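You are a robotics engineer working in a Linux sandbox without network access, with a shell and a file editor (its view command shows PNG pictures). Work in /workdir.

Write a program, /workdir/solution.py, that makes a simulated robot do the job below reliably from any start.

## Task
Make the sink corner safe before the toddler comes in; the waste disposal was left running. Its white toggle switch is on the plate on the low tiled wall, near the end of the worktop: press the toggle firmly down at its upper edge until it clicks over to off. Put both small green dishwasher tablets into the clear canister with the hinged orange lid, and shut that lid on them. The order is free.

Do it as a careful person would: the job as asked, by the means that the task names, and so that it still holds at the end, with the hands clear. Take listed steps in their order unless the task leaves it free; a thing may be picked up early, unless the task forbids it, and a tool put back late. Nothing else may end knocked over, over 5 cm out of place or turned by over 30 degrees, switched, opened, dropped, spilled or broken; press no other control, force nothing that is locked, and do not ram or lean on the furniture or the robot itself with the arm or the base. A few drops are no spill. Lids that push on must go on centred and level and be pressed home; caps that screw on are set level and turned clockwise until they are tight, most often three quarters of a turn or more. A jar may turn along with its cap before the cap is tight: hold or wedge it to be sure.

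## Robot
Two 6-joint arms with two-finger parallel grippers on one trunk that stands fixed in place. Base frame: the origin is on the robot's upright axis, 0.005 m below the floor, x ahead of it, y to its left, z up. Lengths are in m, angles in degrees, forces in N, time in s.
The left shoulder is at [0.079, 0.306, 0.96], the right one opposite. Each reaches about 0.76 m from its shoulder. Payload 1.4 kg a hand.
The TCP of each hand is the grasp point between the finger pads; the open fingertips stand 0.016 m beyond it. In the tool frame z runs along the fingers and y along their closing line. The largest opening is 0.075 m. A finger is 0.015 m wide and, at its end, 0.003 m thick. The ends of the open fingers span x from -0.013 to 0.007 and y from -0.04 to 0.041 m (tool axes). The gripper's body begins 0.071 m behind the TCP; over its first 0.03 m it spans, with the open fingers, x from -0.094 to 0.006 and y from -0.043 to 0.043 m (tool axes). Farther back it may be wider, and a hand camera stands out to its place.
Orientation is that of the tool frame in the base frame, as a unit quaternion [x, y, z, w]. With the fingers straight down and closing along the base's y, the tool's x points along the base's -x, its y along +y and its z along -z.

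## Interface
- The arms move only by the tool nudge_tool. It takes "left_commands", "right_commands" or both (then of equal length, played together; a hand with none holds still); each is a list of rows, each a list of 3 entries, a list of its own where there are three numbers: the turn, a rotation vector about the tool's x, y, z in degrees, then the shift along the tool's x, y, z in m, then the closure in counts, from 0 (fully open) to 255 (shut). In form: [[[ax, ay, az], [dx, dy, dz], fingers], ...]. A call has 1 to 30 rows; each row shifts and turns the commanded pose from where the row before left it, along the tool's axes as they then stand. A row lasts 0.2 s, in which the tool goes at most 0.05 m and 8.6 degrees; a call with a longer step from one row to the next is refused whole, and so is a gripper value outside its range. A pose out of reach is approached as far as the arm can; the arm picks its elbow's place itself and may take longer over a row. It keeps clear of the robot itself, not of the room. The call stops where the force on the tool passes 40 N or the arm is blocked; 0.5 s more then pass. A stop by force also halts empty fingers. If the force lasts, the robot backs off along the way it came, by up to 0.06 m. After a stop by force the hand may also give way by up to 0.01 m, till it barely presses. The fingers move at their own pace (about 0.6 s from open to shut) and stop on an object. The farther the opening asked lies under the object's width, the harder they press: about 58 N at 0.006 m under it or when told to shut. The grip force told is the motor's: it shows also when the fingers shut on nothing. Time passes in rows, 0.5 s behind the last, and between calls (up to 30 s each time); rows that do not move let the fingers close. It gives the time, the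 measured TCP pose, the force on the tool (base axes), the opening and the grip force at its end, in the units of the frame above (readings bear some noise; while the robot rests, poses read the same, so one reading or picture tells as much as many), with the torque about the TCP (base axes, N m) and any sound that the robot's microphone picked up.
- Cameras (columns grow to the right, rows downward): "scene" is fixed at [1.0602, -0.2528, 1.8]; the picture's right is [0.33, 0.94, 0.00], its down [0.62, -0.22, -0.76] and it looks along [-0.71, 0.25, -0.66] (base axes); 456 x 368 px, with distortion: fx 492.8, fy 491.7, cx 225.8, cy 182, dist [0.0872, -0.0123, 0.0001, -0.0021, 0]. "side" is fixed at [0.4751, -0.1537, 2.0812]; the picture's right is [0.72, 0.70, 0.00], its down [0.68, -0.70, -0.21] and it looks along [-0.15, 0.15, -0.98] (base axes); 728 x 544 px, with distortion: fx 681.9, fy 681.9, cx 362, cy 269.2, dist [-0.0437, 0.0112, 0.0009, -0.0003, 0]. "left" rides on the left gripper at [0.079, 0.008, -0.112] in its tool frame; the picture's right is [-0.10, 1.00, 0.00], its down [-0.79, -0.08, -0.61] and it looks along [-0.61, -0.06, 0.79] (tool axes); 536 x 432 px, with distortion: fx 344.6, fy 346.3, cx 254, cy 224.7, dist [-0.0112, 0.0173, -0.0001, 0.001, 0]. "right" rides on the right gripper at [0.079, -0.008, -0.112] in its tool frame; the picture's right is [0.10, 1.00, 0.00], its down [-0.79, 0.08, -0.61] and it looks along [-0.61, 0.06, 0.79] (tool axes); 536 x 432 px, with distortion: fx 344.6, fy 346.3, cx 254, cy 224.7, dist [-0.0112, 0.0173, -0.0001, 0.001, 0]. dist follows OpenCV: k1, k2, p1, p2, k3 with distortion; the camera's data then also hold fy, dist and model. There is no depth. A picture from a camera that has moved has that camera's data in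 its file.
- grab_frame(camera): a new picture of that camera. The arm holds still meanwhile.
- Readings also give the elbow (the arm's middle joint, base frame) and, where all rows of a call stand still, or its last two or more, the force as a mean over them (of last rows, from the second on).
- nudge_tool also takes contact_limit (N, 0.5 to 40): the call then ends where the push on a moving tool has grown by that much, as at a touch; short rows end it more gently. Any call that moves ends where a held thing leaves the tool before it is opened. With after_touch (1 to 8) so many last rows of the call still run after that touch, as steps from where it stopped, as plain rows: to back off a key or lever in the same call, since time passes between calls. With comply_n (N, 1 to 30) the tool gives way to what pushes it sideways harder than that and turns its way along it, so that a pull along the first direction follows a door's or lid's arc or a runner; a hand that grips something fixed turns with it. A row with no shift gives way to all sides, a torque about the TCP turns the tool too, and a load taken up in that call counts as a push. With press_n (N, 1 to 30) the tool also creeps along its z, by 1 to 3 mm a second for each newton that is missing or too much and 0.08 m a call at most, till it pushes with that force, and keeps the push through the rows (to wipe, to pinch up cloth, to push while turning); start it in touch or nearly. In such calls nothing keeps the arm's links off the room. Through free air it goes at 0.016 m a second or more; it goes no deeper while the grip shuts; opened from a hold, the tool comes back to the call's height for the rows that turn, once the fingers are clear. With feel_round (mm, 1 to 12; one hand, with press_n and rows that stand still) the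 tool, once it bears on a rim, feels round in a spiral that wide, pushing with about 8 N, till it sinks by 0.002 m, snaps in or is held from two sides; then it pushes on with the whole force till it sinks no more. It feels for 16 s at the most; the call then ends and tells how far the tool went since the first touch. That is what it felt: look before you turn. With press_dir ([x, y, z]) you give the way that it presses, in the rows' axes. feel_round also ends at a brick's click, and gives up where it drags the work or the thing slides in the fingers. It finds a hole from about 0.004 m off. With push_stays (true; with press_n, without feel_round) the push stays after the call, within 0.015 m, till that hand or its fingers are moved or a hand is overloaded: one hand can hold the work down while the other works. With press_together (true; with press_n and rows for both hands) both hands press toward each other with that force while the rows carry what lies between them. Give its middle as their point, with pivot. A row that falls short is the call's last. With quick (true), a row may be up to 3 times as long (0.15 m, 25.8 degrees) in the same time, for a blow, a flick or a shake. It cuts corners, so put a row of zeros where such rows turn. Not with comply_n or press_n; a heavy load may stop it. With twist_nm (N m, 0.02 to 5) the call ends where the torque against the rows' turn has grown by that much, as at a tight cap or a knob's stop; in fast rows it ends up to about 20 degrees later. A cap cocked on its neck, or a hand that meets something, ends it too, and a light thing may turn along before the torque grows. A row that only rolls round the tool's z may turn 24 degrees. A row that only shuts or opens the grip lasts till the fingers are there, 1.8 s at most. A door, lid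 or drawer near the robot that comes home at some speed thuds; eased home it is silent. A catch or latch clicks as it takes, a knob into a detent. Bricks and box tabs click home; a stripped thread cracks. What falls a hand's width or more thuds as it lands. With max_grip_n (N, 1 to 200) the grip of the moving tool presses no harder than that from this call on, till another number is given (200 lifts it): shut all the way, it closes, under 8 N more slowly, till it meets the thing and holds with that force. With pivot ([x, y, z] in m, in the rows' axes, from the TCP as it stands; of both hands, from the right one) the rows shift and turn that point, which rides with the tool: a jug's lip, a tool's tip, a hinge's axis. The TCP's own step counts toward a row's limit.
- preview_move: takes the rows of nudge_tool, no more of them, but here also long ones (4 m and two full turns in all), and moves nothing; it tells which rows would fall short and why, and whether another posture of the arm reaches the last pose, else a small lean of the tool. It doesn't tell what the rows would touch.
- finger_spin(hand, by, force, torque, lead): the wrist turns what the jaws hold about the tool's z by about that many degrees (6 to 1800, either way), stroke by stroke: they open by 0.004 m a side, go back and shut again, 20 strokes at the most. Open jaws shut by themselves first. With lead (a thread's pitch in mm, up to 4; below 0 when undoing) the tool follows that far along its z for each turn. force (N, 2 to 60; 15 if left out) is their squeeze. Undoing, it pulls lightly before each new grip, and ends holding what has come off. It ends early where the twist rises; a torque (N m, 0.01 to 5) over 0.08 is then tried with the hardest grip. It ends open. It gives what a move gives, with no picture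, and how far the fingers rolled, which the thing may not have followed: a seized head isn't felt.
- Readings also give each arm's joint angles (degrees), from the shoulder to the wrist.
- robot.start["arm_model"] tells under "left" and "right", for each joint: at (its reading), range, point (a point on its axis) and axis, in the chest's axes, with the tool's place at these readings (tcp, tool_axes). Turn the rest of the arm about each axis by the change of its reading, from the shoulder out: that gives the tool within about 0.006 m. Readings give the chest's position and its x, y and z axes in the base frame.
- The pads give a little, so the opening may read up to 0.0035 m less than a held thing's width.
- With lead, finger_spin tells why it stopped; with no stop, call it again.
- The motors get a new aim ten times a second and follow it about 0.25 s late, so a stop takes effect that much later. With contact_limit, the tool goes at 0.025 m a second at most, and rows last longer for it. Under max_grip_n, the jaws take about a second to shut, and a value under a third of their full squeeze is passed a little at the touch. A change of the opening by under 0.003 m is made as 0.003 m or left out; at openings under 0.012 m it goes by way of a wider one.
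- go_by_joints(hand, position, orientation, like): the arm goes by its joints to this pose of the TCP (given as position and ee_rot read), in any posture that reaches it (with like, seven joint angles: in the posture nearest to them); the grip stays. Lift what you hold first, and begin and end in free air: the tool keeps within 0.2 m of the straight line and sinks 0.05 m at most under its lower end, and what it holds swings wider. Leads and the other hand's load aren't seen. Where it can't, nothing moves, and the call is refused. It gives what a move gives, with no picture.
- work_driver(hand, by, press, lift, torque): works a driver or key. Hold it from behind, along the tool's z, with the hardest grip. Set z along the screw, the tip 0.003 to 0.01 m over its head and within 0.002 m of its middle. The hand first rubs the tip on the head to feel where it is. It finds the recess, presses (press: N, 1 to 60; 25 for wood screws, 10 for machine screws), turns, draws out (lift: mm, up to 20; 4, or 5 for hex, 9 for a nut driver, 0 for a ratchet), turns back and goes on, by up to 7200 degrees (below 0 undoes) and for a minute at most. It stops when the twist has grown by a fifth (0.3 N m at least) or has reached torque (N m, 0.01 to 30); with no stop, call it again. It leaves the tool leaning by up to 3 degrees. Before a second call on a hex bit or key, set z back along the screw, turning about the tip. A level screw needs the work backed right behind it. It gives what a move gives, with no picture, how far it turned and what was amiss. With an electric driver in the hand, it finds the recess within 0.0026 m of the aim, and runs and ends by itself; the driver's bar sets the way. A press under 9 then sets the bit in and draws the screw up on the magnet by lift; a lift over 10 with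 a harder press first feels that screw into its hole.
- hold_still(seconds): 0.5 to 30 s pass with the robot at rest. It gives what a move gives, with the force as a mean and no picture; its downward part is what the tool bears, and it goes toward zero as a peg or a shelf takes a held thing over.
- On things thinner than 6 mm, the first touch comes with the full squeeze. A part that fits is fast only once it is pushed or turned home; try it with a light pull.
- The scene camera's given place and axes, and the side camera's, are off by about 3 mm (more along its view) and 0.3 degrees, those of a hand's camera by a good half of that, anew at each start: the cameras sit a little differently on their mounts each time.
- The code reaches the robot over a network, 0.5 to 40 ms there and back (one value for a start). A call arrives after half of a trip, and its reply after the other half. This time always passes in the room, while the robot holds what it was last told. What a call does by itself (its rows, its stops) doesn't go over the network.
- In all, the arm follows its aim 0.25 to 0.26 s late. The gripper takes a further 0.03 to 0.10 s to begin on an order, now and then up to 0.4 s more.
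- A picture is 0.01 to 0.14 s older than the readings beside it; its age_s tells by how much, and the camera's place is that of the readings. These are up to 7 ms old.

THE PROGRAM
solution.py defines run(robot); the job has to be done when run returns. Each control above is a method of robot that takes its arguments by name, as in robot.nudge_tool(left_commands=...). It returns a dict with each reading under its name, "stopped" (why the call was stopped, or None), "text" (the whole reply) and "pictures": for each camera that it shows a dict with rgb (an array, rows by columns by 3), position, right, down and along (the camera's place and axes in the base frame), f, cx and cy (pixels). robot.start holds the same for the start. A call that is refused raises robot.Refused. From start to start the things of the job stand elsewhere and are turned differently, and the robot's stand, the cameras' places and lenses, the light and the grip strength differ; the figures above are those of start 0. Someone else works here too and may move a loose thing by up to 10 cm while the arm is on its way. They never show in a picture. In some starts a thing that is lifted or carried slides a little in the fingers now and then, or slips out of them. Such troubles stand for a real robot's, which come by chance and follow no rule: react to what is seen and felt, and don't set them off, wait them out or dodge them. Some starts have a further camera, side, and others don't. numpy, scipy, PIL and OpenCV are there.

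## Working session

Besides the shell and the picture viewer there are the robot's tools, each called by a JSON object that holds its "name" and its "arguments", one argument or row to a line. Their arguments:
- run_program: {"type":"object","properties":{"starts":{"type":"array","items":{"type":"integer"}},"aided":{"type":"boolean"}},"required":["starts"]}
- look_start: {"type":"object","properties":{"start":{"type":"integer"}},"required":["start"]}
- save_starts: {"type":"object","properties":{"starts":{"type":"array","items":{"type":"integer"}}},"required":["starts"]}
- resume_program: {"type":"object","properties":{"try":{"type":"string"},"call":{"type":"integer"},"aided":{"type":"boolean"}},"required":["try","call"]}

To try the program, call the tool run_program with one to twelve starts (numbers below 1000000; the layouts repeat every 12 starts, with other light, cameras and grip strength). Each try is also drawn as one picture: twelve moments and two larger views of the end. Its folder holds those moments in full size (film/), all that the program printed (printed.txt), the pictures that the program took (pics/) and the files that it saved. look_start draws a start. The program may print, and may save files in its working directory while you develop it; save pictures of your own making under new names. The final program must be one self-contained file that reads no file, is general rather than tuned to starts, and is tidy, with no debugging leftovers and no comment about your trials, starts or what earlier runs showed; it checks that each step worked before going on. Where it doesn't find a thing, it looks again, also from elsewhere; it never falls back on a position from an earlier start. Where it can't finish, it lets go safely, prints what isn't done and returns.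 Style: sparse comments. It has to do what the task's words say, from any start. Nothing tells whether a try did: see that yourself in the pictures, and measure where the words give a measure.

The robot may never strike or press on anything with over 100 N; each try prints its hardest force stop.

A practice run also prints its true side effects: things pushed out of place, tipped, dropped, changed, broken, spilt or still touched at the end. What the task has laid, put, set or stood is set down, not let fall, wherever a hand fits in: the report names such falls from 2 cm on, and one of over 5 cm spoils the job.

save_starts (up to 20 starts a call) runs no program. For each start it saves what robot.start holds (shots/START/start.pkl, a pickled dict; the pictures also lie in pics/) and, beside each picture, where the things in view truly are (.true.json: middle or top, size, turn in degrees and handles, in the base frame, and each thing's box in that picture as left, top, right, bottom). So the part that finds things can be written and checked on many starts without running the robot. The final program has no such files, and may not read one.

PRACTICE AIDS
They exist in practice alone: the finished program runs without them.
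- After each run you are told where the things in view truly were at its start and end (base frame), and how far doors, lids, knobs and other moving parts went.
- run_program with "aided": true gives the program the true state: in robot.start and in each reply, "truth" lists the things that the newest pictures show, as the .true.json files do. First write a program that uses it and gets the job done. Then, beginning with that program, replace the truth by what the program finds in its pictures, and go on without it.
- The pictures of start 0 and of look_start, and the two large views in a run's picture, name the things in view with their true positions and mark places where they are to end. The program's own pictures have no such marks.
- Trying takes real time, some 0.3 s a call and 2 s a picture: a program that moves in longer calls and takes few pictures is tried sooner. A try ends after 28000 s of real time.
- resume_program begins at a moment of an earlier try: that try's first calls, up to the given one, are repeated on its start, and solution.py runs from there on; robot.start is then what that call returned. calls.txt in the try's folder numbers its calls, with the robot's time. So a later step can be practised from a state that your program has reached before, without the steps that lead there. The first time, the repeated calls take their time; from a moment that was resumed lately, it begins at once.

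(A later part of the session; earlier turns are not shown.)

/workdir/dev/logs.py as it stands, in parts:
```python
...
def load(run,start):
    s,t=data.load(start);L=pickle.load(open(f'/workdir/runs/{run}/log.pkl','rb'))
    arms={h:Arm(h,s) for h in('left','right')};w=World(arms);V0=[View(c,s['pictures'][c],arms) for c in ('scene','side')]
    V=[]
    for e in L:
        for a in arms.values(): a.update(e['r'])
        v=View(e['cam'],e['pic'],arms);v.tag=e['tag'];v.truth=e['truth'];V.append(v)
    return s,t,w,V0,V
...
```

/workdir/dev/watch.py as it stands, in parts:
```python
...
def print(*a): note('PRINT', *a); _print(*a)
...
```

```bash
cd /workdir && cat src/i_job.py; cat dev/shim.py dev/watch.py dev/build.py dev/ed.py
```

```text
# ---------------------------------------------------------------- the job

ANY_LID_ANGLE = np.linspace(0, WIDE_OPEN, 9)


class Job(Driver):

    def __init__(self, robot):
        super().__init__(robot)
        self.working = None
        self.calibrated = set()
        self.misses = dict.fromkeys(self.arms.values(), 0)
        self.lid_angles = [WIDE_OPEN]
        self.disposal_off = self.tablets_in = self.lid_shut = False

    def best(self, manoeuvre, what):
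        plans = [manoeuvre(self.world, arm) for arm in self.arms.values()]
        plan = min(plans, key=lambda p: p.cost + 0.15 * (p.arm is not self.working))
        if not plan.possible:
            raise Trouble(f"no hand gets at {what}")
        return plan

    def go(self, arm, T):
        """Only one arm is out over the worktop at a time."""
        if self.working not in (None, arm):
            self.fold(self.working)
        self.working = arm
        self.travel(arm, arm.inverse(T))

    def fold(self, arm):
        if Gaps(self.world, arm, arm.home, OPEN).things() < 0.06:
            arm.home = arm.inverse(Park(self.world, arm).path[0])
        self.travel(arm, arm.home)

    def park(self):
        for arm in sorted(self.arms.values(), key=lambda arm: arm is not self.working):
            self.fold(arm)
        self.working = None

    def look(self, arm, spot, direction, distance):
        """Points a hand's camera at a spot of the room, if there is a place for that."""
        room = self.world.where(ROOM)
        plan = Look(self.world, arm, apply(room, spot), room[:3, :3] @ direction, distance)
        if not plan.possible:
            return False
        try:
            self.go(arm, plan.path[0])
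        except NoWay:
            return False
        if arm.held is None:
            self.grip(arm, OPEN)
        return True

    def observe(self, arm):
        """Takes in all cameras, and tells whether they show the canister."""
        views = [self.view(name) for name in self.fixed + [arm.name]]
        self.world.see_room(views[-1:])
        found = self.world.see_canister(views, self.lid_angles)
        if arm.held is None and not self.tablets_in:
            self.world.see_tablets(views)
        return found

    def find_canister(self, arm):
        for direction in ((-1, 0.3, 1.2), (-0.3, 1, 1.2), (-1, -0.6, 1.2), (0, 0, 1)):
            self.look(arm, self.world["canister"][:3] + 0.03 * Z, direction, 0.36)
            if self.observe(arm):
                return
            self.lid_angles = ANY_LID_ANGLE
        raise Trouble("the canister is not in sight")

    def find_corner(self):
        views = [View(name, self.robot.start["pictures"][name], self.arms) for name in self.fixed]
        for share in (0.45, 0.42, 0.38, 0.34, 0.3):
            if self.world.believe(self.world.find_room(views), 30, share):
                self.world.see_canister(views, self.lid_angles)
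                return
            views = [self.view(name) for name in self.fixed]
        raise Trouble("the sink corner is not in sight")

    def calibrate(self, arm):
        """Learns the joints' errors from pictures of the tiled wall."""
        good = 0
        for direction in ((-1, 1, 1), (-0.1, 1, 0.4), (-0.4, 1, 1.4), (-1, 1, 0.3), (0.2, 1, 0.8)):
            good += self.look(arm, (0, 0, -0.04), direction, 0.33) and self.world.see_room([self.view(arm.name)])
            if good == 2:
                self.calibrated.add(arm)
                return
        raise Trouble(f"the {arm.name} camera does not find the wall")

    def get_ready(self):
        self.park()
        for arm in self.arms.values():
            if arm not in self.calibrated:
                self.calibrate(arm)

    def switch_off(self):
        flick = self.best(Flick, "the switch")
        arm, clicked = flick.arm, False
        self.go(arm, flick.path[0])
        self.world.see_room([self.view(arm.name)])
        self.grip(arm, 0)
        try:
            self.reach(arm, flick.path[1])
            self.world.see_room([self.view(arm.name)])
            self.settle(arm, flick.path[1])
            for height in self.bear_down(arm, flick.path[2], np.arange(0, 34, 1.5)):
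                clicked = "click" in self.heard
                if clicked or height < -0.018:
                    break
        finally:
            here = self.world.tool(arm)
            slipped = (here - flick.path[2])[2, 3] < -0.018
            self.glide(arm, pose(0.03 * self.world.where(ROOM)[:3, 1]) @ here if slipped else flick.path[1])
            self.glide(arm, flick.path[0])
        self.grip(arm, OPEN)
        view = self.view(arm.name)
        self.world.see_room([view])
        self.disposal_off = self.world.toggle_down(view) > (-0.05 if clicked else 0.1)
        if not self.disposal_off:
            raise Trouble("the toggle did not click over")

    def survey(self):
        """Looks from place to place till both tablets are accounted for."""
        canister = self.world["canister"][:3] + FLOOR * Z
        for spot, direction in ((canister, (0, 0, 1)), ((0, 0.47, TOP), (-0.3, 0.5, 1)), ((0, 0.15, TOP), (-0.5, 0, 1)),
                                ((0.2, 0.45, TOP), (-0.5, 0.5, 1)), (canister, (-1, 0, 1))):
            if len(self.world.tablets) >= 2 or self.world.loose():
                return
            point = apply(self.world.where(ROOM), spot)
            arm = min(self.arms.values(), key=lambda arm: norm(arm.base - point))
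            self.look(arm, spot, direction, 0.3)
            self.observe(arm)
        if len(self.world.tablets) < 2 and not self.world.loose():
            raise Trouble("a tablet is not in sight")

    def deposit_cost(self, arm):
        held = arm.held, arm.held_up
        arm.take(leaning(0, 0.5, 0) @ pose(-PINCH), pose())
        cost = Deposit(self.world, arm).cost
        arm.held, arm.held_up = held
        return cost

    def pick(self):
        onward = {arm: min(self.deposit_cost(arm), 2) + self.misses[arm] for arm in self.arms.values()}
        grasps = [Grasp(self.world, arm, tablet) for tablet in self.world.loose() for arm in onward]
        grasp = min(grasps, key=lambda g: (not g.possible, g.cost + onward[g.arm]))
        if not grasp.possible:
            raise Trouble("no hand gets at a tablet")
        arm, tablet = grasp.arm, grasp.tablet
        self.misses[arm] += 1
        self.go(arm, grasp.path[0])
        self.grip(arm, grasp.width)
        try:
            self.home_in(grasp)
            self.grip(arm, 0)
            self.rest(arm)
            if not arm.gripping:
                raise Trouble("the fingers missed the tablet")
            arm.take(self.world.tool(arm), self.world.where(ROOM) @ tablet.place)
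            self.world.tablets.remove(tablet)
            self.misses[arm] = 0
        finally:
            if arm.held is None:
                self.grip(arm, grasp.width)
            self.glide(arm, grasp.path[0])

    def home_in(self, grasp):
        """Goes down round the tablet stage by stage; where the camera is too low to tell, it touches down."""
        arm, world = grasp.arm, self.world
        self.settle(arm, grasp.path[0], 0.003)
        views = [self.view(name) for name in self.fixed + [arm.name]]
        world.see_room(views[-1:])
        world.see_canister(views, self.lid_angles)
        view = views[-1]
        for stage in (-2, -1, -1, -1):
            steepness = grasp.steepness(world.tool(arm))
            seen = steepness > 0.1 and world.track(grasp.tablet, view)
            if not seen and steepness > 0.25 and stage == -2 or not grasp.revise():
                raise Trouble("the tablet does not lie as expected")
            if norm(at(grasp.path[-1] - world.tool(arm))) < 0.004:
                break
            self.reach(arm, grasp.path[stage], 0.002)
            view = self.view(arm.name)
        if not seen:
            self.glide(arm, shift(0, 0, -0.008) @ grasp.path[-1])

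    def lay_down(self, plan):
        arm, path = plan.arm, plan.path
        try:
            self.settle(arm, path[0], 0.002)
            self.reach(arm, path[len(path) // 2])
            self.reach(arm, path[-1], 0.0025)
            if not arm.gripping:
                raise Trouble("the tablet slipped out")
            place = inv(self.world.where(ROOM)) @ self.world.tool(arm) @ arm.held
            arm.held = None
            self.grip(arm, max(plan.width, arm.width + 0.01))
            place[2, 3] = self.world.ground(at(place))[0] + THICK / 2
            self.world.tablets.append(Tablet(at(place), np.arctan2(place[1, 0], place[0, 0])))
        finally:
            self.glide(arm, path[0])
        self.grip(arm, 0.06)

    def carry(self, arm):
        plan = Deposit(self.world, arm)
        other = self.world.other(arm)
        if plan.cost > 2 and self.deposit_cost(other) < min(plan.cost - 1, 8):
            relay = SetDown(self.world, arm, other)
            plan = relay if relay.cost < plan.cost else plan
        if not plan.possible:
            raise Trouble("no hand gets into the canister")
        entry = plan.path[0]
        self.go(arm, entry)
        if not self.observe(arm):
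            self.find_canister(arm)
            self.go(arm, plan.path[0])
        if norm(at(plan.path[0] - entry)) > 0.015 or not plan.revise():
            raise Trouble("the canister has moved")
        self.lay_down(plan)

    def store_tablets(self):
        for _ in range(8):
            arm = self.working or self.arms["left"]
            if arm.held is not None and not arm.gripping:
                arm.held = None
            if arm.held is None:
                self.observe(arm)
                self.survey()
                if not self.world.loose():
                    self.tablets_in = True
                    return
                self.pick()
            self.carry(self.working)
        raise Trouble("the tablets do not stay in the canister")

    def shut_lid(self):
        if self.world.lid_angle > 45 * DEG:
            swing = self.best(Swing, "the back of the lid")
            arm, entry = swing.arm, swing.path[0]
            self.grip(arm, 0)
            self.go(arm, entry)
            self.observe(arm)
            if norm(at(swing.path[0] - entry)) > 0.012:
                raise Trouble("the canister has moved")
            self.settle(arm, swing.path[0], 0.002)
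            self.lid_angles = ANY_LID_ANGLE
            self.follow(arm, arm.inverse(swing.path), 0.006)
            self.rest(arm, 5)
            if not self.observe(arm):
                self.find_canister(arm)
            if self.world.lid_angle > 45 * DEG:
                raise Trouble("the lid stayed open")
        press = self.best(Press, "the top of the lid")
        arm, entry = press.arm, press.path[0]
        self.grip(arm, 0)
        self.go(arm, entry)
        self.observe(arm)
        if norm(at(press.path[0] - entry)) > 0.012:
            raise Trouble("the canister has moved")
        try:
            self.reach(arm, press.path[1], 0.002)
            self.glide(arm, press.path[2])
            list(self.bear_down(arm, press.path[3], [2, 4]))
        finally:
            self.glide(arm, shift(0, 0, 0.04) @ press.path[3])
        self.find_canister(arm)
        self.lid_shut = self.world.lid_angle < 4 * DEG
        if not self.lid_shut:
            raise Trouble("the lid is not down")

    def let_go(self):
        arm = self.working
        if arm and arm.held is not None:
            if arm.gripping:
                plan = SetDown(self.world, arm, arm)
                if not plan.possible:
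                    raise Trouble("there is no place to set the tablet down")
                self.go(arm, plan.path[0])
                self.lay_down(plan)
            arm.held = None

    def persist(self, step, tries):
        """Tries a step till it works, but no more than once after several stops by force."""
        for _ in range(tries):
            try:
                step()
                return True
            except Trouble as trouble:
                print(f"{step.__name__}: {trouble}")
            if self.stops >= 3:
                break
        return False


def run(robot):
    job = Job(robot)
    if job.persist(job.find_corner, 1) and job.persist(job.get_ready, 3):
        job.persist(job.switch_off, 3)
        if job.persist(job.store_tablets, 12):
            job.persist(job.shut_lid, 5)
        if job.persist(job.let_go, 3):
            if not job.disposal_off:
                job.persist(job.switch_off, 3)
            job.persist(job.park, 3)
    for done, complaint in ((job.disposal_off, "the waste disposal is not switched off"),
                            (job.tablets_in, "the tablets are not both in the canister"),
                            (job.lid_shut, "the lid is not shut")):
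        if not done:
            print("Not done:", complaint)


import pickle, time
np.set_printoptions(precision=1, suppress=True, linewidth=200)
class Spy:
    def __init__(s, robot):
        s.r = robot; s.start = robot.start; s.Refused = robot.Refused; s.log = []; s.truth = {}; s.t = 0; s.note('start', {}, robot.start)
    def note(s, name, kw, r):
        d = {k: v for k, v in r.items() if k != 'pictures'}
        d['pictures'] = {c: {k: v for k, v in p.items() if k != 'rgb'} for c, p in r.get('pictures', {}).items()}
        s.log.append((name, kw, d)); s.t = r.get('t', s.t)
        for n in {o['name'] for o in r.get('truth', [])}: s.truth[n] = [o for o in r['truth'] if o['name'] == n]
        if name == 'nudge_tool': s.last = r
        if r.get('heard'): print('   heard', len(s.log) - 1, r['heard'])
        return r
    def __getattr__(s, name):
        return lambda **kw: s.note(name, kw, getattr(s.r, name)(**kw))

import functools
_run = run
OUT = []; JOB = []
def note(*a): OUT.append('%3d %5.0f ' % (len(SPY.log) - 1, SPY.t) + ' '.join(str(x) for x in a))
def hook(cls, name, after):
    f = getattr(cls, name)
    @functools.wraps(f)
    def g(*a, **k):
        r = f(*a, **k); after(r, *a, **k); return r
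    setattr(cls, name, g)
mm = lambda v: (np.array(v) * 1e3).round(0).astype(int).tolist()
def true_room():
    sw = SPY.truth['disposal switch'][0]
    return pose(sw['pivot']) @ turn(Z, np.arctan2(sw['axis'][1], sw['axis'][0]))
def on_believe(r, w, fit, *a):
    s = '%s %s sup %.0f sh %.2f sur %.0f %s' % (fit.thing.name, 'ok' if r else 'NO', fit.support, fit.share, fit.surprise, fit.matched.round())
    if fit.thing is CANISTER:
        s += ' at %s yaw %.0f lid %.1f' % (mm(w['canister'][:3]), w['canister'][3] / DEG, w.lid_angle / DEG)
        if 'vacuum canister' in SPY.truth: s += ' err %s truelid %s' % (mm(apply(w.where(CANISTER), [0, 0, -.044]) - SPY.truth['vacuum canister'][0]['centre']), SPY.truth['vacuum canister lid'][0]['now'])
    if fit.thing.name == 'tablet':
        a = JOB[0].working; s += ' at %s in tool %s' % (mm(w['tablet'][:3]), mm(at(inv(w.tool(a)) @ w.where(fit.thing))))
    note('  see', s)
hook(Job, '__init__', lambda r, j, robot: JOB.append(j))
hook(World, 'believe', on_believe)
hook(World, 'fit_tablet', lambda r, w, v, spot: note('    tablet?', v.name, mm(r.state[w.slots['tablet']][:3]), 'sup %.0f sh %.2f up %d' % (r.support, r.share, r.thing.rest[2, 2])))
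hook(World, 'toggle_down', lambda r, *a: note('toggle %.2f' % r))
def on_plan(r, m, *a):
    x = m.choice; T = m.poses(*x.T); q = m.arm.inverse(T)
    st = np.array([strain(m.arm.slack(q).min(1), .2, 0), *m.strains(T, Gaps(m.world, m.arm, q, m.width), *x.T)]).ravel()
    if type(m) is not Look or m.cost > 2: note('plan', type(m).__name__, m.arm.name, '%.1f' % min(m.cost, 99), *([x[0].round(3).tolist(), st] if m.cost < 99 else []))
hook(Manoeuvre, '__init__', on_plan)
hook(Route, 'find', lambda r, s: s.margin < .04 and note('route', s.arm.name, mm(s.end_gaps), mm(s.margin), len(r)))
hook(Driver, 'settle', lambda r, j, arm, T, *a: note('  settled', mm(at(j.world.tool(arm) - T)), 'trim', np.array(arm.trim) / DEG))
def on_grip(r, j, arm, o):
    s = ''
    if 'dishwasher tablet' in SPY.truth:
        p = min((apply(inv(j.world.tool(arm)), t['centre']) for t in SPY.truth['dishwasher tablet']), key=norm)
        if norm(p) < .05: s = 'true tablet in tool %s' % mm(p)
    note('  grip', arm.name, mm(o), '%.1f' % (arm.width * 1e3), s)
hook(Driver, 'grip', on_grip)
hook(Job, 'observe', lambda r, j, arm: (note('observed', r, 'loose', [mm(t.spot) for t in j.world.loose()], 'stored', [mm(t.spot) for t in j.world.stored()]), arm.held is not None and on_grip(0, j, arm, 0)))
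_print = print
def print(*a): note('PRINT', *a); _print(*a)
def run(robot):
    global SPY
    SPY = Spy(robot)
    try: _run(SPY)
    finally:
        pickle.dump(SPY.log, open('log.pkl', 'wb')); open('notes.txt', 'w').write('\n'.join(OUT) + '\n')
import glob,sys
src=''.join(open(f).read() for f in sorted(glob.glob('/workdir/src/*.py')))
open('/workdir/dev/sol.py','w').write(src)
if len(sys.argv)>1:
    extra=''.join(open('/workdir/dev/'+f).read() for f in sys.argv[1:] if f!='final')
    open('/workdir/solution.py','w').write(src+extra)
def sub(p,*pairs):
    p='/workdir/src/'+p;s=open(p).read()
    for a,b in zip(pairs[::2],pairs[1::2]):
        assert s.count(a)==1,(p,a,s.count(a))
        s=s.replace(a,b)
    open(p,'w').write(s)
def between(p,a,b,new):
    p='/workdir/src/'+p;s=open(p).read();assert s.count(a)==1,(p,a,s.count(a))
    i=s.index(a);j=s.index(b,i) if b else len(s)
    open(p,'w').write(s[:i]+new+s[j:])
```

View /workdir/start0/pics/000_side.png

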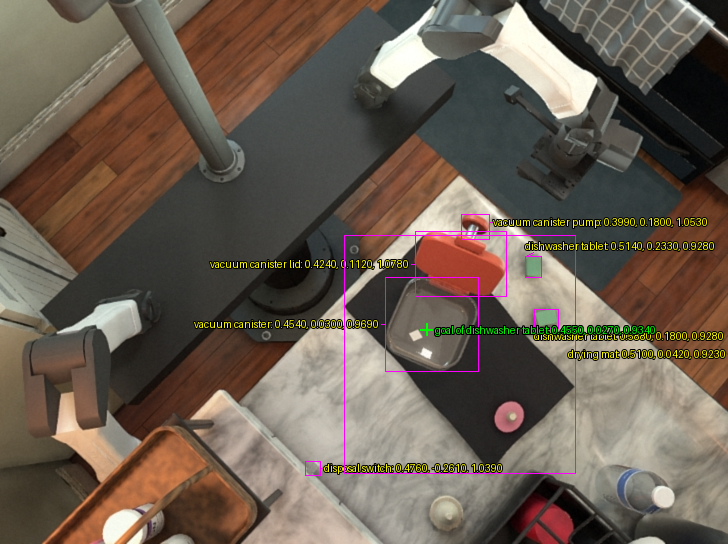

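```bash
cd /workdir && ls runs runs/012_start5 | head -60; cat runs/012_start5/printed.txt | head -60; cat dev/t_plan.py dev/data.py dev/moved.py
```

```text
runs:
003_start1
006_start4
007_start4
008_start0
008_start19
008_start2
008_start8
009_start0
009_start19
009_start5
010_start0
010_start19
010_start5
011_start0
011_start1
011_start2
011_start5
012_start1
012_start2
012_start23
012_start5

runs/012_start5:
calls.txt
film
film.png
log.pkl
notes.txt
pics
printed.txt
solution.py
   heard 31 click
store_tablets: the tablet does not lie as expected
store_tablets: the tablets do not stay in the canister
store_tablets: the tablets do not stay in the canister
store_tablets: the tablet slipped out
   heard 1080 thud
from sol import *
import data,time,sys
np.set_printoptions(precision=2,suppress=True,linewidth=200)
HOME=np.array([0,-35,125,30,0,0])*DEG
def truth_world(i):
    s,t=data.load(i);o,R,yaw=data.room(t);c=data.get(t,'vacuum canister')[0]
    arms={h:Arm(h,s) for h in('left','right')};w=World(arms)
    w.state,w.cov=w.afresh('room',np.r_[o,yaw*DEG],[.0005,.0005,.0005,.004])
    w.state,w.cov=w.afresh('canister',np.r_[R.T@(np.array(c['centre'])+[0,0,.044]-o),(c['yaw']-yaw)*DEG,0,0,WIDE_OPEN],[.001,.001,.0005,.007,.015,.015,.003]);w.canister_seen=True
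    w.tablets=[Tablet(R.T@(x['centre']-o),(x['yaw']-yaw)*DEG) for x in data.get(t,'dishwasher tablet')]
    return w
def one(i):
    w=truth_world(i);A=list(w.arms.values());t0=time.time();out='%6d'%i
    for a in A:
        a.home=a.inverse(Park(w,a).path[0]);r=Route(w,a,a.home,OPEN);p=r.find();out+=' route %2d %2d'%(r.end_gaps[0]*1e3,r.margin*1e3);a.read=a.home
    f=lambda m:'%5.1f'%min(99,m.cost)
    out+=' | flick'+''.join(f(Flick(w,a)) for a in A)
    for t in w.tablets:
        out+=' | tab'
        for a in A:
            g=Grasp(w,a,t);out+=f(g)
            if g.possible:
                T=g.path[-1];a.held=inv(T)@w.where(ROOM)@t.place;a.held_up=T[2,:3];out+='>'+f(Deposit(w,a));a.held=None
            else: out+=' '*6
    out+=' | swing'+''.join(f(Swing(w,a)) for a in A)
    w.state[w.slots['canister'][6]]=0
    out+=' | press'+''.join(f(Press(w,a)) for a in A)
    return out+' %.0fs'%(time.time()-t0)
if __name__=='__main__':
    from multiprocessing import Pool
    for o in Pool(2).imap(one,data.starts()[int(sys.argv[1]):int(sys.argv[2])]): print(o,flush=True)
import pickle,json,glob,os
import numpy as np
def starts(): return sorted(int(os.path.basename(p)) for p in glob.glob('/workdir/shots/*'))
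def load(i):
    s=pickle.load(open(f'/workdir/shots/{i}/start.pkl','rb'))
    t=json.load(open(f'/workdir/shots/{i}/pics/000_scene.true.json'))['things']
    return s,t
def get(t,n): return [o for o in t if o['name']==n]
def room(t):
    sw=get(t,'disposal switch')[0]
    a=np.arctan2(sw['axis'][1],sw['axis'][0])
    R=np.array([[np.cos(a),-np.sin(a),0],[np.sin(a),np.cos(a),0],[0,0,1]])
    return np.array(sw['pivot']),R,np.degrees(a)
def proj(p,X):
    X=np.asarray(X,float)-p['position']
    x=X@p['right'];y=X@p['down'];z=X@p['along']
    x=x/z;y=y/z;r2=x*x+y*y
    k1,k2,p1,p2,k3=p['dist']
    g=1+k1*r2+k2*r2*r2+k3*r2**3
    return np.stack([p['cx']+p['f']*(x*g+2*p1*x*y+p2*(r2+2*x*x)),p['cy']+p['fy']*(y*g+p1*(r2+2*y*y)+2*p2*x*y)],-1)
def montage(L,n,path):
    from PIL import Image
    L=[Image.fromarray(i) if isinstance(i,np.ndarray) else i for i in L]
    W=max(i.size[0] for i in L);H=max(i.size[1] for i in L)
    m=Image.new('RGB',(W*n,H*((len(L)+n-1)//n)))
    for k,i in enumerate(L): m.paste(i,((k%n)*W,(k//n)*H))
    m.save(path)
import pickle,sys,numpy as np
for run in sys.argv[1:]:
    L=pickle.load(open(f'/workdir/runs/{run}/log.pkl','rb'));last={};lk={};out=[]
    for k,(n,kw,d) in enumerate(L):
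        for o in d.get('truth',[]):
            if o['name'] in('vacuum canister','pacifier','bottle nipple'):
                c=np.array(o['centre']);nm=o['name']
                if nm in last and np.abs(c-last[nm]).max()>.0015: out.append(f"{lk[nm]}-{k} {nm[-8:]} {((c-last[nm])*1e3).round().astype(int).tolist()}");last[nm]=c
                last.setdefault(nm,c);lk[nm]=k
    print(run,'; '.join(out))
```

View /workdir/runs/012_start5/film.png

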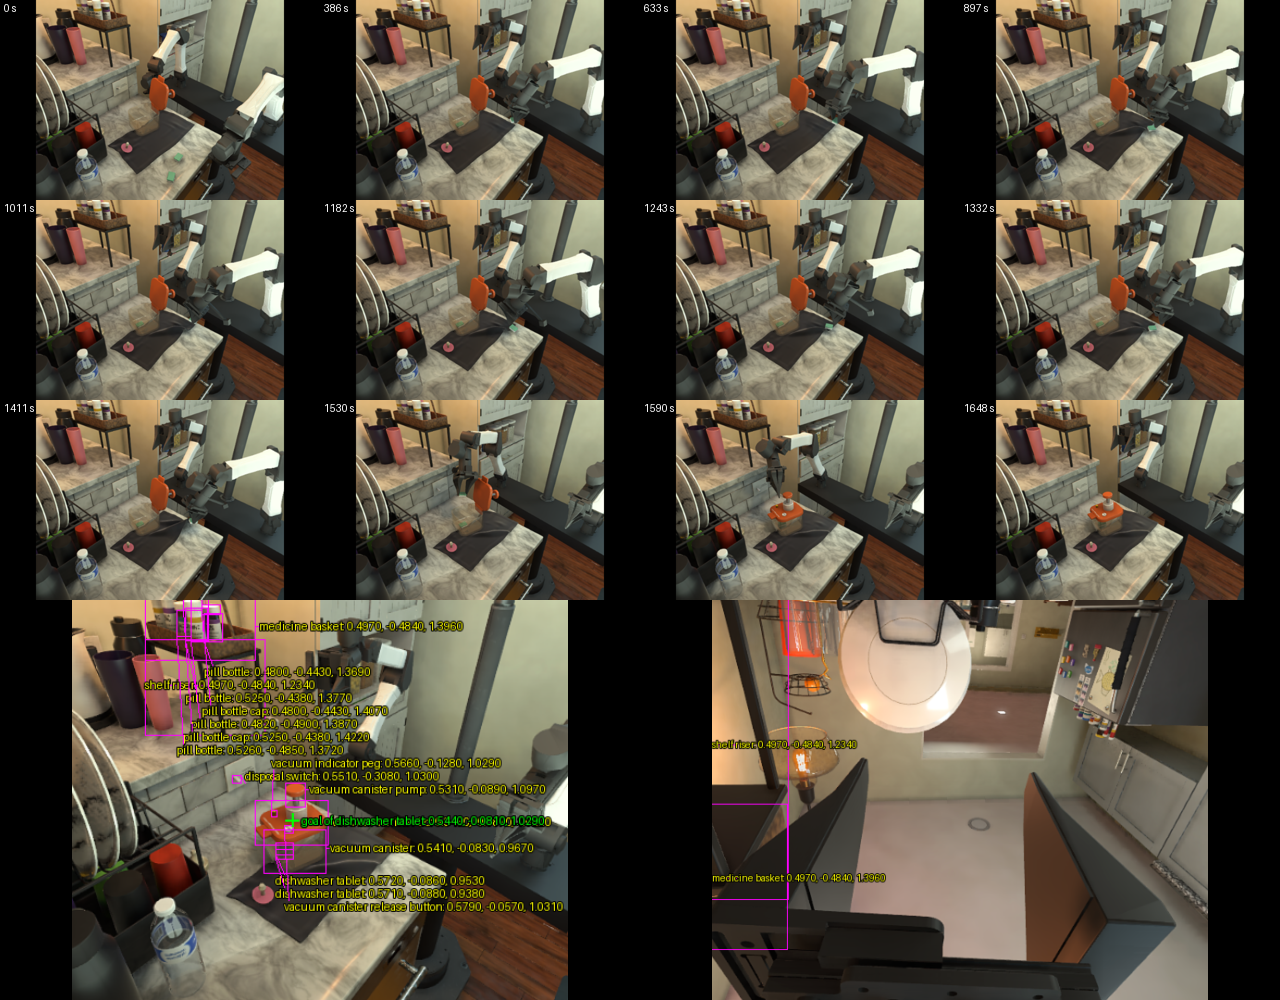

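```bash
cd /workdir && export OMP_NUM_THREADS=1 OPENBLAS_NUM_THREADS=1; python3 dev/build.py; cd dev; time python3 t_plan.py 0 24; grep -v "tablet?" ../runs/012_start5/notes.txt | head -90 | cut -c1-220
```

```text
     0 route 71 45 route -1 45 | flick  0.0  0.0 | tab  0.1>  0.5 99.0       | tab  0.0>  0.2 99.0       | swing  0.0  0.0 | press  0.1  0.0 9s
     1 route 38 45 route 49 45 | flick 99.0  0.0 | tab  0.2>  1.0 99.0       | tab  0.0>  1.1  0.2>  0.4 | swing  0.5  1.2 | press  0.0  0.0 9s
     2 route 14 45 route 143 45 | flick 99.0  0.3 | tab  0.0>  0.9 99.0       | tab  1.1>  1.3 20.5       | swing  0.0  0.1 | press  0.1  0.2 7s
     3 route 22 45 route 24 45 | flick  1.3  0.0 | tab  0.2>  0.6 99.0       | tab  0.1>  0.4  0.4>  0.4 | swing  0.0  0.3 | press  0.0  0.0 10s
     4 route 45 45 route  9 45 | flick 99.0  0.0 | tab  0.3>  0.6 99.0       | tab  0.0>  0.2  0.4>  0.3 | swing  0.0  0.2 | press  0.0  0.0 9s
     5 route 22 45 route 11 45 | flick 15.4  0.4 | tab  0.1>  3.6 99.0       | tab  0.0>  3.7  2.2>  1.0 | swing  0.0  0.0 | press  0.1  0.1 9s
     6 route 13 45 route 143 45 | flick 66.1  1.8 | tab  0.0>  0.5 99.0       | tab  0.0>  0.5 99.0       | swing  0.0  0.0 | press  0.1  0.4 8s
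     7 route 144 45 route 12 45 | flick 99.0  0.0 | tab 99.0        3.1>  1.4 | tab  0.4> 99.0  0.1>  0.5 | swing 99.0  0.0 | press  0.7  0.0 7s
     8 route  8 45 route 14  7 | flick  0.1  0.0 | tab  0.5>  0.6 99.0       | tab  0.0>  0.2  0.1>  0.7 | swing  0.0  1.2 | press  0.0  0.0 12s
     9 route 10 45 route 102 45 | flick 99.0  0.3 | tab  0.1>  1.3 99.0       | tab  0.1>  1.3  0.0>  0.6 | swing  0.0  0.0 | press  0.1  0.0 9s
    10 route 104 45 route 36 45 | flick  1.6  0.5 | tab  0.2>  0.3 99.0       | tab  0.0>  0.3 99.0       | swing  1.4  0.6 | press  0.0  0.0 9s
    11 route 34 45 route 143 45 | flick 99.0  0.8 | tab  0.0>  0.3 99.0       | tab  0.0>  0.3  0.7> 35.1 | swing  0.0  0.0 | press  0.0  0.1 8s
    12 route 75 45 route  1 45 | flick  0.0  0.0 | tab  0.1>  0.4 99.0       | tab  0.0>  0.2 99.0       | swing  0.0  0.0 | press  0.1  0.0 8s
    13 route 29 45 route 143 45 | flick 69.0  0.8 | tab  0.0>  0.2 99.0       | tab  0.0>  0.2  0.1>  0.8 | swing  0.0 10.1 | press  0.0  0.0 9s
    14 route 17 45 route 55 45 | flick 99.0  0.0 | tab  0.0>  0.5 99.0       | tab  1.0>  1.0  2.7>  1.3 | swing  0.0  0.0 | press  0.1  0.1 8s
    15 route 16 45 route 16 45 | flick  1.5  0.0 | tab  0.3>  0.6 99.0       | tab  0.0>  0.2  0.1>  0.4 | swing  0.0  0.7 | press  0.0  0.0 9s
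    16 route 13 45 route 118 45 | flick 99.0  0.1 | tab  0.1>  0.5 99.0       | tab  0.0>  0.2  0.2>  1.1 | swing  0.0  3.4 | press  0.0  0.0 8s
    17 route 26 45 route 17 45 | flick 16.2  0.4 | tab  0.1>  3.2 99.0       | tab  0.0>  3.3  2.1>  0.8 | swing  0.0  0.0 | press  0.1  0.1 9s
    18 route 16 45 route 75 45 | flick 26.7  0.1 | tab  0.0>  0.1 99.0       | tab  0.0>  0.2  1.0> 44.6 | swing  0.0  0.0 | press  0.0  0.1 8s
    19 route 132 45 route 127 45 | flick  1.0 99.0 | tab  0.0>  0.1 99.0       | tab  0.1>  0.4 99.0       | swing  0.4  0.3 | press  0.0  0.3 6s
    20 route  9 45 route 14 15 | flick  0.1  0.0 | tab  0.5>  0.6 99.0       | tab  0.0>  0.2  0.1>  0.6 | swing  0.0  1.1 | press  0.0  0.0 11s
    21 route  4 45 route 143 45 | flick 59.6  0.8 | tab  0.1>  0.7 99.0       | tab  0.0>  0.5  0.2>  1.1 | swing  0.0  0.1 | press  0.1  0.0 9s
    22 route 106 45 route 37 45 | flick  1.8  0.6 | tab  0.2>  0.3 99.0       | tab  0.0>  0.3 99.0       | swing  1.4  0.7 | press  0.0  0.0 8s
    23 route 25 45 route 38 45 | flick 99.0  0.0 | tab  2.4>  2.3 99.0       | tab  0.0>  2.1  9.6       | swing  0.1  0.0 | press  0.1  0.1 7s
  0     0   see room ok sup 259 sh 0.63 sur 2 [164.  95.]
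  0     0   see canister ok sup 112 sh 0.55 sur 0 [49. 63.] at [25, 220, -23] yaw 75 lid 100.0 err [0, 0, 3] truelid 100.0
  2    20 plan Park right 0.0 [0.169, -0.767, 1.999, 0.446, -0.101, 0.012] [0.  0.  0.  0.2]
  6    34   grip left 75 75.0 
  7    34   see room ok sup 102 sh 0.76 sur 2 [102.]
  9    38   grip left 75 75.0 
 10    38   see room ok sup 92 sh 0.76 sur 1 [92.]
 14    50   grip right 75 75.0 
 15    50   see room ok sup 103 sh 0.73 sur 1 [103.]
 17    55   grip right 75 75.0 
 18    55   see room ok sup 125 sh 0.78 sur 1 [125.]
 18    55 plan Flick left 17.8 [1.459, -0.439, -0.903, 0.001] [1.  1.  0.  1.3 0.6 0.6 0. ]
 18    55 plan Flick right 0.4 [1.814, 0.494, -0.184, 0.006] [0.  0.5 0.  0.3 0.1 0.3 0. ]
 18    55 route right [59, 4] 28 10
 21    64   see room ok sup 54 sh 0.56 sur 1 [54.]
 22    69   grip right 0 0.6 
 25    73   settled [-1, 0, -1] trim [-0.2  0.5 -0.5 -0.5 -0.3 -0.3]
 26    73   see room ok sup 33 sh 0.54 sur 1 [33.]
 27    75   settled [1, 0, -1] trim [-0.3  0.8 -0.7 -0.5 -0.2 -0.1]
 31    81 PRINT    heard 31 click
 34    88   grip right 75 75.0 
 35    88   see room ok sup 54 sh 0.57 sur 0 [54.]
 35    88 toggle 0.23
 38    88   see room ok sup 54 sh 0.57 sur 0 [54.]
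 38    88   see canister ok sup 104 sh 0.54 sur 0 [49. 55.  0.] at [25, 221, -23] yaw 75 lid 99.9 err [0, 0, 2] truelid 100.0
 38    88 observed True loose [[161, 494, -109], [74, 464, -109]] stored []
 38    88 plan Deposit left 4.1 [2.265, 0.408, 0.828, -0.007, -0.034, 0.031, -0.267, 0.716] [0.7 1.  0.9 0.  0.  0.5 0.9 0.8 0.  0.3]
 38    88 plan Deposit right 1.0 [2.556, -0.35, -0.896, 0.003, -0.023, 0.014, -0.317, -0.241] [0.3 0.5 0.6 0.1 0.  0.3 0.4 0.2 0.  0.1]
 38    88 plan Grasp left 0.2 [-0.081, 0.783, -0.062, -0.001, 0.878] [0.1 0.  0.  0.  0.  0.1 0.2 0.2 0.1 0.2 0.1 0.  0.1]
 38    88 plan Grasp right 99.0
 38    88 plan Grasp left 0.0 [3.14, 0.49, -0.001, -0.0, 0.502] [0. 0. 0. 0. 0. 0. 0. 0. 0. 0. 0. 0. 0.]
 38    88 plan Grasp right 2.5 [-3.016, 0.897, 0.2, -0.005, 0.892] [0.9 0.9 0.  0.  0.  0.2 0.3 0.8 0.4 0.3 0.  0.  0.2]
 43   107   grip left 56 56.1 
 44   108   settled [0, 0, 3] trim [-0.1  0.2  0.3 -0.2 -0.3 -0.2]
 47   108   see room NO sup 18 sh 0.90 sur 1 [18.]
 47   108   see canister ok sup 96 sh 0.55 sur 0 [34. 62.  0.] at [25, 221, -23] yaw 75 lid 100.0 err [0, 0, 2] truelid 100.0
 47   108   see tablet ok sup 36 sh 0.62 sur 1 [36.] at [74, 463, -109] in tool [4, 0, 83]
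 49   113   settled [0, 0, 1] trim [ 0.2  0.3  0.3 -0.5  0.1  0.2]
 50   113   see tablet ok sup 29 sh 0.61 sur 0 [29.] at [75, 464, -109] in tool [0, 1, 36]
 52   116   settled [0, 0, 0] trim [ 0.3  0.8  0.1 -0.3  0.4  0.3]
 53   116   see tablet ok sup 26 sh 0.55 sur 0 [26.] at [75, 463, -109] in tool [0, 0, 13]
 54   119   grip left 0 25.5 true tablet in tool [2, -1, 12]
 56   122 plan Deposit left 3.7 [2.266, 0.406, 0.829, -0.007, -0.036, 0.027, -0.27, 0.711] [0.7 1.  0.9 0.  0.  0.5 0.7 0.7 0.  0.3]
 56   122 plan Deposit right 1.0 [2.559, -0.351, -0.903, 0.003, -0.023, 0.014, -0.316, -0.238] [0.3 0.5 0.6 0.1 0.  0.3 0.3 0.1 0.  0.1]
 56   122 plan SetDown left 0.0 [2.65, 0.316, 0.526, -0.105, 0.398] [0.  0.  0.  0.  0.  0.  0.  0.  0.1]
 62   135   see room NO sup 22 sh 0.67 sur 3 [22.]
 62   135   see canister ok sup 115 sh 0.53 sur 0 [50. 62.  3.] at [25, 221, -23] yaw 75 lid 99.9 err [0, 1, 2] truelid 100.0
 62   135 observed True loose [[161, 494, -109]] stored []
 62   135   grip left 0 25.5 true tablet in tool [3, -1, 12]
 66   139   settled [-1, 0, 1] trim [ 0.1 -0.4 -0.1 -0.3  0.1  0.1]
 68   142   settled [0, 0, 1] trim [ 0.1 -0.1  0.6 -0.9  0.1  0.1]
 70   146   settled [0, -1, 0] trim [ 0.   0.4  0.5 -0.8  0.1  0. ]
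 71   147   grip left 38 38.4 true tablet in tool [1, -2, 11]
 73   151   grip left 60 60.3 
 76   151   see room ok sup 30 sh 0.72 sur 3 [30.]
 76   151   see canister ok sup 117 sh 0.53 sur 1 [50. 61.  6.] at [26, 221, -22] yaw 75 lid 100.0 err [1, 2, 2] truelid 100.0
 76   151 observed True loose [[161, 493, -109], [-107, 402, -103]] stored []
 76   151 plan Deposit left 4.2 [2.288, 0.405, 0.837, -0.007, -0.033, 0.03, -0.275, 0.709] [0.9 1.  0.9 0.  0.  0.5 0.8 0.8 0.  0.3]
 76   151 plan Deposit right 0.9 [2.551, -0.357, -0.889, 0.003, -0.023, 0.014, -0.319, -0.246] [0.3 0.5 0.6 0.1 0.  0.3 0.3 0.1 0.  0.1]
 76   151 plan Grasp left 0.2 [-1.555, 0.906, 0.013, -0.0, 0.906] [0.  0.  0.  0.  0.  0.3 0.  0.1 0.  0.3 0.  0.  0.2]
 76   151 plan Grasp right 99.0
 76   151 plan Grasp left 0.0 [-3.14, 0.447, 0.0, -0.0, 0.443] [0. 0. 0. 0. 0. 0. 0. 0. 0. 0. 0. 0. 0.]
 76   151 plan Grasp right 0.1 [-1.571, 0.45, 0.0, -0.0, 0.45] [0.  0.  0.  0.  0.  0.3 0.  0.  0.  0.  0.  0.  0. ]
 81   172   grip right 56 56.1 
 82   173   settled [0, 0, 2] trim [ 0.1  0.4 -0.1  0.   0.1 -0.1]
 85   173   see room NO sup 24 sh 0.62 sur 3 [24.]
 85   173   see canister ok sup 110 sh 0.54 sur 0 [50. 59.  1.] at [26, 221, -22] yaw 75 lid 99.9 err [1, 2, 2] truelid 100.0
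 85   173   see tablet ok sup 29 sh 0.64 sur 0 [29.] at [-107, 402, -103] in tool [0, 3, 76]
 87   177   settled [-1, 0, 0] trim [-0.2  0.8 -0.  -0.1 -0.1 -0.3]
 88   177   see tablet ok sup 28 sh 0.61 sur 0 [28.] at [-106, 401, -103] in tool [-2, -3, 35]
 89   179   settled [-1, 0, 1] trim [-0.2  0.8 -0.  -0.1 -0.1 -0.3]
 90   179   see tablet ok sup 25 sh 0.57 sur 0 [25.] at [-106, 403, -102] in tool [-3, 1, 11]
 91   182   grip right 0 35.4 true tablet in tool [1, -4, 11]
 93   185 plan Deposit right 1.1 [2.533, -0.365, -0.901, 0.005, -0.02, 0.015, -0.27, -0.24] [0.3 0.5 0.7 0.1 0.  0.3 0.4 0.2 0.  0.1]
 93   185 route right [46, 12] 28 10
 99   199   see room NO sup 18 sh 0.65 sur 1 [18.]
 99   199   see canister ok sup 110 sh 0.50 sur 3 [40. 61.  9.] at [25, 221, -22] yaw 75 lid 99.8 err [0, 2, 2] truelid 100.0
 99   199 observed True loose [[161, 493, -109]] stored []
 99   199   grip right 0 35.4 true tablet in tool [3, -4, 7]
101   203   settled [0, 0, 0] trim [-0.7  0.1  0.3 -0.6  0.1 -0.5]
104   208   settled [1, -1, 0] trim [ 0.3 -0.6 -0.3 -0.2  0.2  0.1]
107   213   settled [1, 1, 2] trim [ 0.2  0.7 -0.3 -0.1  0.   0.1]
108   215   grip right 48 48.3 true tablet in tool [13, -5, 15]
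110   221   grip right 60 60.3 
113   221   see room NO sup 23 sh 0.88 sur 1 [23.]
113   221   see canister ok sup 106 sh 0.50 sur 1 [38. 61.  8.] at [26, 221, -22] yaw 75 lid 99.8 err [0, 1, 2] truelid 100.0
113   221 observed True loose [[160, 493, -109]] stored [[48, 211, -98]]
113   221 plan Deposit left 4.1 [2.27, 0.403, 0.842, -0.007, -0.034, 0.031, -0.273, 0.701] [0.7 1.  0.9 0.  0.2 0.5 0.9 0.8 0.  0.3]
113   221 plan Deposit right 1.3 [2.496, -0.404, -0.845, 0.007, -0.022, 0.022, -0.284, -0.239] [0.2 0.4 0.4 0.1 0.5 0.3 0.6 0.5 0.  0.1]
113   221 plan Grasp left 0.1 [-0.081, 0.789, -0.044, -0.0, 0.8] [0.1 0.1 0.  0.  0.  0.1 0.2 0.2 0.  0.2 0.  0.  0.1]
real	1m42.781s
user	3m20.100s
sys	0m2.535s
```

```bash
cd /workdir && for r in 011_start0 012_start1 012_start2 012_start23 012_start5; do echo $r; grep -E "truelid|heard|plan (Press|Swing)" runs/$r/notes.txt | tail -9 | cut -c1-200; done; python3 - <<'E'
import json
t=json.load(open('/workdir/shots/1/pics/000_scene.true.json'))
for o in t['things']:
    if 'vacuum' in o['name'] or 'mat' in o['name'] or 'switch' in o['name']: print(o)
E
```

```text
011_start0
153   285 plan Swing left 0.0 [2.438, -0.031, -1.177, 2.492, -0.078, -1.195, 0.002, 0.136, 0.602] [0. 0. 0. 0. 0. 0. 0. 0. 0. 0.]
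153   285 plan Swing right 0.0 [1.302, 0.798, -0.615, 1.399, 0.734, -0.67, -0.046, 0.065, 0.585] [0. 0. 0. 0. 0. 0. 0. 0. 0. 0.]
159   298   see canister ok sup 107 sh 0.48 sur 3 [39. 46. 21.] at [-21, 299, -22] yaw 19 lid 99.9 err [3, -4, 3] truelid 100.0
163   313 PRINT    heard 163 thud
167   315   see canister ok sup 152 sh 0.49 sur 4 [57. 50. 46.] at [-20, 302, -22] yaw 19 lid -0.6 err [2, 0, 3] truelid -0.0
167   315 plan Press left 0.1 [2.451, 0.361, 1.794, -0.049, 0.075] [0.  0.  0.1 0.  0.  0.3 0.1]
167   315 plan Press right 0.0 [2.524, -0.082, 1.229, 0.0, 0.115] [0. 0. 0. 0. 0. 0. 0.]
173   333   see canister ok sup 145 sh 0.50 sur 3 [63. 65. 17.] at [-20, 303, -22] yaw 19 lid -0.8 err [2, 0, 4] truelid -0.0
187   360   see canister ok sup 190 sh 0.51 sur 1 [62. 72. 55.] at [-20, 303, -22] yaw 20 lid -1.0 err [2, 0, 4] truelid -0.0
012_start1
156   264 plan Swing left 0.5 [1.412, 0.793, -0.218, 1.428, 0.919, -0.256, -0.052, 0.073, 0.598] [0.1 0.1 0.  0.6 0.  0.  0.1 0.4 0.  0. ]
156   264 plan Swing right 1.1 [1.785, -0.721, -0.15, 1.798, -0.628, -0.084, 0.057, 0.105, 0.6] [0.1 0.2 0.  0.6 0.  0.  0.3 0.8 0.  0. ]
162   278   see canister ok sup 138 sh 0.50 sur 1 [66. 51. 21.] at [-73, 282, -20] yaw 265 lid 99.9 err [0, -4, 2] truelid 100.0
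168   292 PRINT    heard 168 thud
172   293   see canister ok sup 158 sh 0.54 sur 10 [68. 73. 16.] at [-73, 282, -21] yaw 265 lid -0.8 err [2, -4, 1] truelid -0.0
172   293 plan Press left 0.0 [2.514, 0.055, 1.882, -0.006, 0.116] [0. 0. 0. 0. 0. 0. 0.]
172   293 plan Press right 0.0 [2.588, -0.058, -1.735, -0.008, 0.112] [0. 0. 0. 0. 0. 0. 0.]
178   307   see canister ok sup 154 sh 0.52 sur 6 [68. 49. 37.] at [-72, 283, -20] yaw 265 lid -1.4 err [3, -3, 3] truelid -0.0
193   336   see canister ok sup 192 sh 0.58 sur 3 [71. 56. 65.] at [-73, 283, -20] yaw 265 lid -0.9 err [3, -2, 3] truelid -0.0
012_start2
131   253 plan Swing left 0.0 [1.772, -0.394, -0.115, 1.891, -0.746, 0.236, 0.003, 0.137, 0.613] [0.  0.  0.  0.  0.  0.  0.  0.1 0.  0.1]
131   253 plan Swing right 0.1 [1.53, 0.392, -0.264, 1.541, 0.322, -0.257, -0.047, 0.066, 0.601] [0.  0.  0.  0.1 0.  0.2 0.  0.  0.  0. ]
137   268   see canister ok sup 129 sh 0.51 sur 2 [64. 48. 16.] at [28, 325, -20] yaw -7 lid 100.0 err [1, 1, 1] truelid 100.0
140   280 PRINT    heard 140 thud
145   287   see canister ok sup 151 sh 0.52 sur 2 [76. 59. 15.] at [27, 327, -20] yaw -7 lid -1.1 err [-1, 3, 1] truelid -0.0
145   287 plan Press left 0.1 [2.5, 0.083, 1.654, -0.049, 0.075] [0.  0.  0.  0.  0.  0.3 0. ]
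145   287 plan Press right 0.2 [2.222, -0.066, -1.9, -0.049, 0.073] [0.  0.  0.  0.  0.  0.3 0.2]
151   298   see canister ok sup 159 sh 0.51 sur 3 [59. 75. 24.] at [28, 327, -20] yaw -7 lid -1.0 err [-2, 4, 1] truelid -0.0
166   326   see canister ok sup 216 sh 0.51 sur 1 [75. 79. 62.] at [27, 327, -19] yaw -7 lid -1.3 err [-2, 4, 0] truelid -0.0
012_start23
130   234 plan Swing left 0.0 [1.337, 0.436, -0.608, 1.515, 0.681, -0.844, 0.048, 0.07, 0.563] [0.  0.  0.  0.1 0.  0.1 0.  0.1 0.  0.1]
130   234 plan Swing right 0.0 [1.876, -0.661, -1.049, 2.008, -0.841, -1.143, -0.003, 0.137, 0.58] [0.  0.  0.  0.  0.  0.  0.1 0.  0.  0. ]
137   253   see canister ok sup 126 sh 0.46 sur 3 [53. 50. 23.] at [-87, 319, -22] yaw 86 lid 99.8 err [2, 3, 1] truelid 100.0
141   268 PRINT    heard 141 thud
145   269   see canister ok sup 148 sh 0.53 sur 3 [57. 69. 22.] at [-87, 318, -22] yaw 85 lid -0.4 err [0, 2, 1] truelid -0.0
145   269 plan Press left 0.1 [2.46, 0.017, -1.493, 0.049, 0.071] [0.  0.  0.  0.  0.  0.4 0. ]
145   269 plan Press right 0.1 [2.495, 0.016, 1.584, -0.049, 0.075] [0.  0.  0.  0.  0.  0.3 0. ]
150   278   see canister ok sup 106 sh 0.48 sur 2 [17. 67. 22.] at [-87, 318, -22] yaw 86 lid -0.8 err [0, 2, 1] truelid -0.0
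163   303   see canister ok sup 139 sh 0.52 sur 1 [ 5. 73. 62.] at [-87, 318, -21] yaw 85 lid -1.2 err [0, 3, 0] truelid -0.0
012_start5
1068  1555 plan Swing left 0.0 [1.473, 0.799, 0.41, 1.505, 0.808, 0.411, 0.047, 0.064, 0.594] [0. 0. 0. 0. 0. 0. 0. 0. 0. 0.]
1068  1555 plan Swing right 0.0 [2.016, -0.498, -0.361, 2.167, -0.611, -0.372, -0.003, 0.137, 0.602] [0.  0.  0.  0.  0.  0.  0.1 0.  0.  0. ]
1074  1570   see canister ok sup 110 sh 0.46 sur 2 [50. 40. 20.] at [15, 233, -24] yaw 73 lid 99.7 err [0, -2, 2] truelid 100.0
1080  1588 PRINT    heard 1080 thud
1084  1590   see canister ok sup 136 sh 0.49 sur 3 [66. 54. 16.] at [16, 233, -23] yaw 73 lid 0.6 err [0, -1, 3] truelid -0.0
1084  1590 plan Press left 0.1 [2.428, 0.021, -1.929, 0.049, 0.07] [0.  0.  0.  0.  0.  0.4 0.1]
1084  1590 plan Press right 0.1 [2.496, -0.009, 1.553, -0.049, 0.075] [0.  0.  0.  0.  0.  0.3 0. ]
1090  1607   see canister ok sup 155 sh 0.48 sur 4 [69. 66. 20.] at [15, 232, -22] yaw 74 lid -0.2 err [-1, -1, 3] truelid -0.0
1105  1634   see canister ok sup 180 sh 0.49 sur 2 [70. 56. 55.] at [15, 233, -22] yaw 73 lid -0.3 err [-1, 0, 3] truelid -0.0
{'name': 'disposal switch', 'centre': [0.645, -0.319, 1.04], 'handles': [[0.644, -0.311, 1.043]], 'moves': 'turns', 'axis': [1.0, 0.07, 0.0], 'pivot': [0.646, -0.33, 1.036], 'now': 40.0, 'shut_open': [0.0, 40.0], 'box': [90, 240, 103, 248]}
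{'name': 'vacuum canister', 'centre': [0.557, -0.053, 0.97], 'size': [0.125, 0.13, 0.088], 'yaw': -92.0, 'tilt': 1, 'foot_top_z': [0.925, 1.015], 'box': [206, 204, 271, 278]}
{'name': 'vacuum canister lid', 'centre': [0.642, -0.055, 1.081], 'handles': [[0.652, -0.055, 1.158]], 'moves': 'turns', 'axis': [0.03, 1.0, 0.0], 'pivot': [0.622, -0.055, 1.016], 'now': 100.0, 'shut_open': [0.0, 100.0], 'box': [197, 228, 270, 276]}
{'name': 'drying mat', 'centre': [0.655, -0.023, 0.924], 'corners': [[0.482, 0.066, 0.923], [0.495, -0.123, 0.923], [0.849, -0.109, 0.926], [0.83, 0.082, 0.925]], 'top_z': 0.94, 'own_corners': [[0.849, -0.109, 0.926], [0.83, 0.082, 0.925], [0.482, 0.066, 0.923], [0.495, -0.123, 0.923]], 'lies_open': 0.92, 'box': [186, 223, 296, 371]}
```

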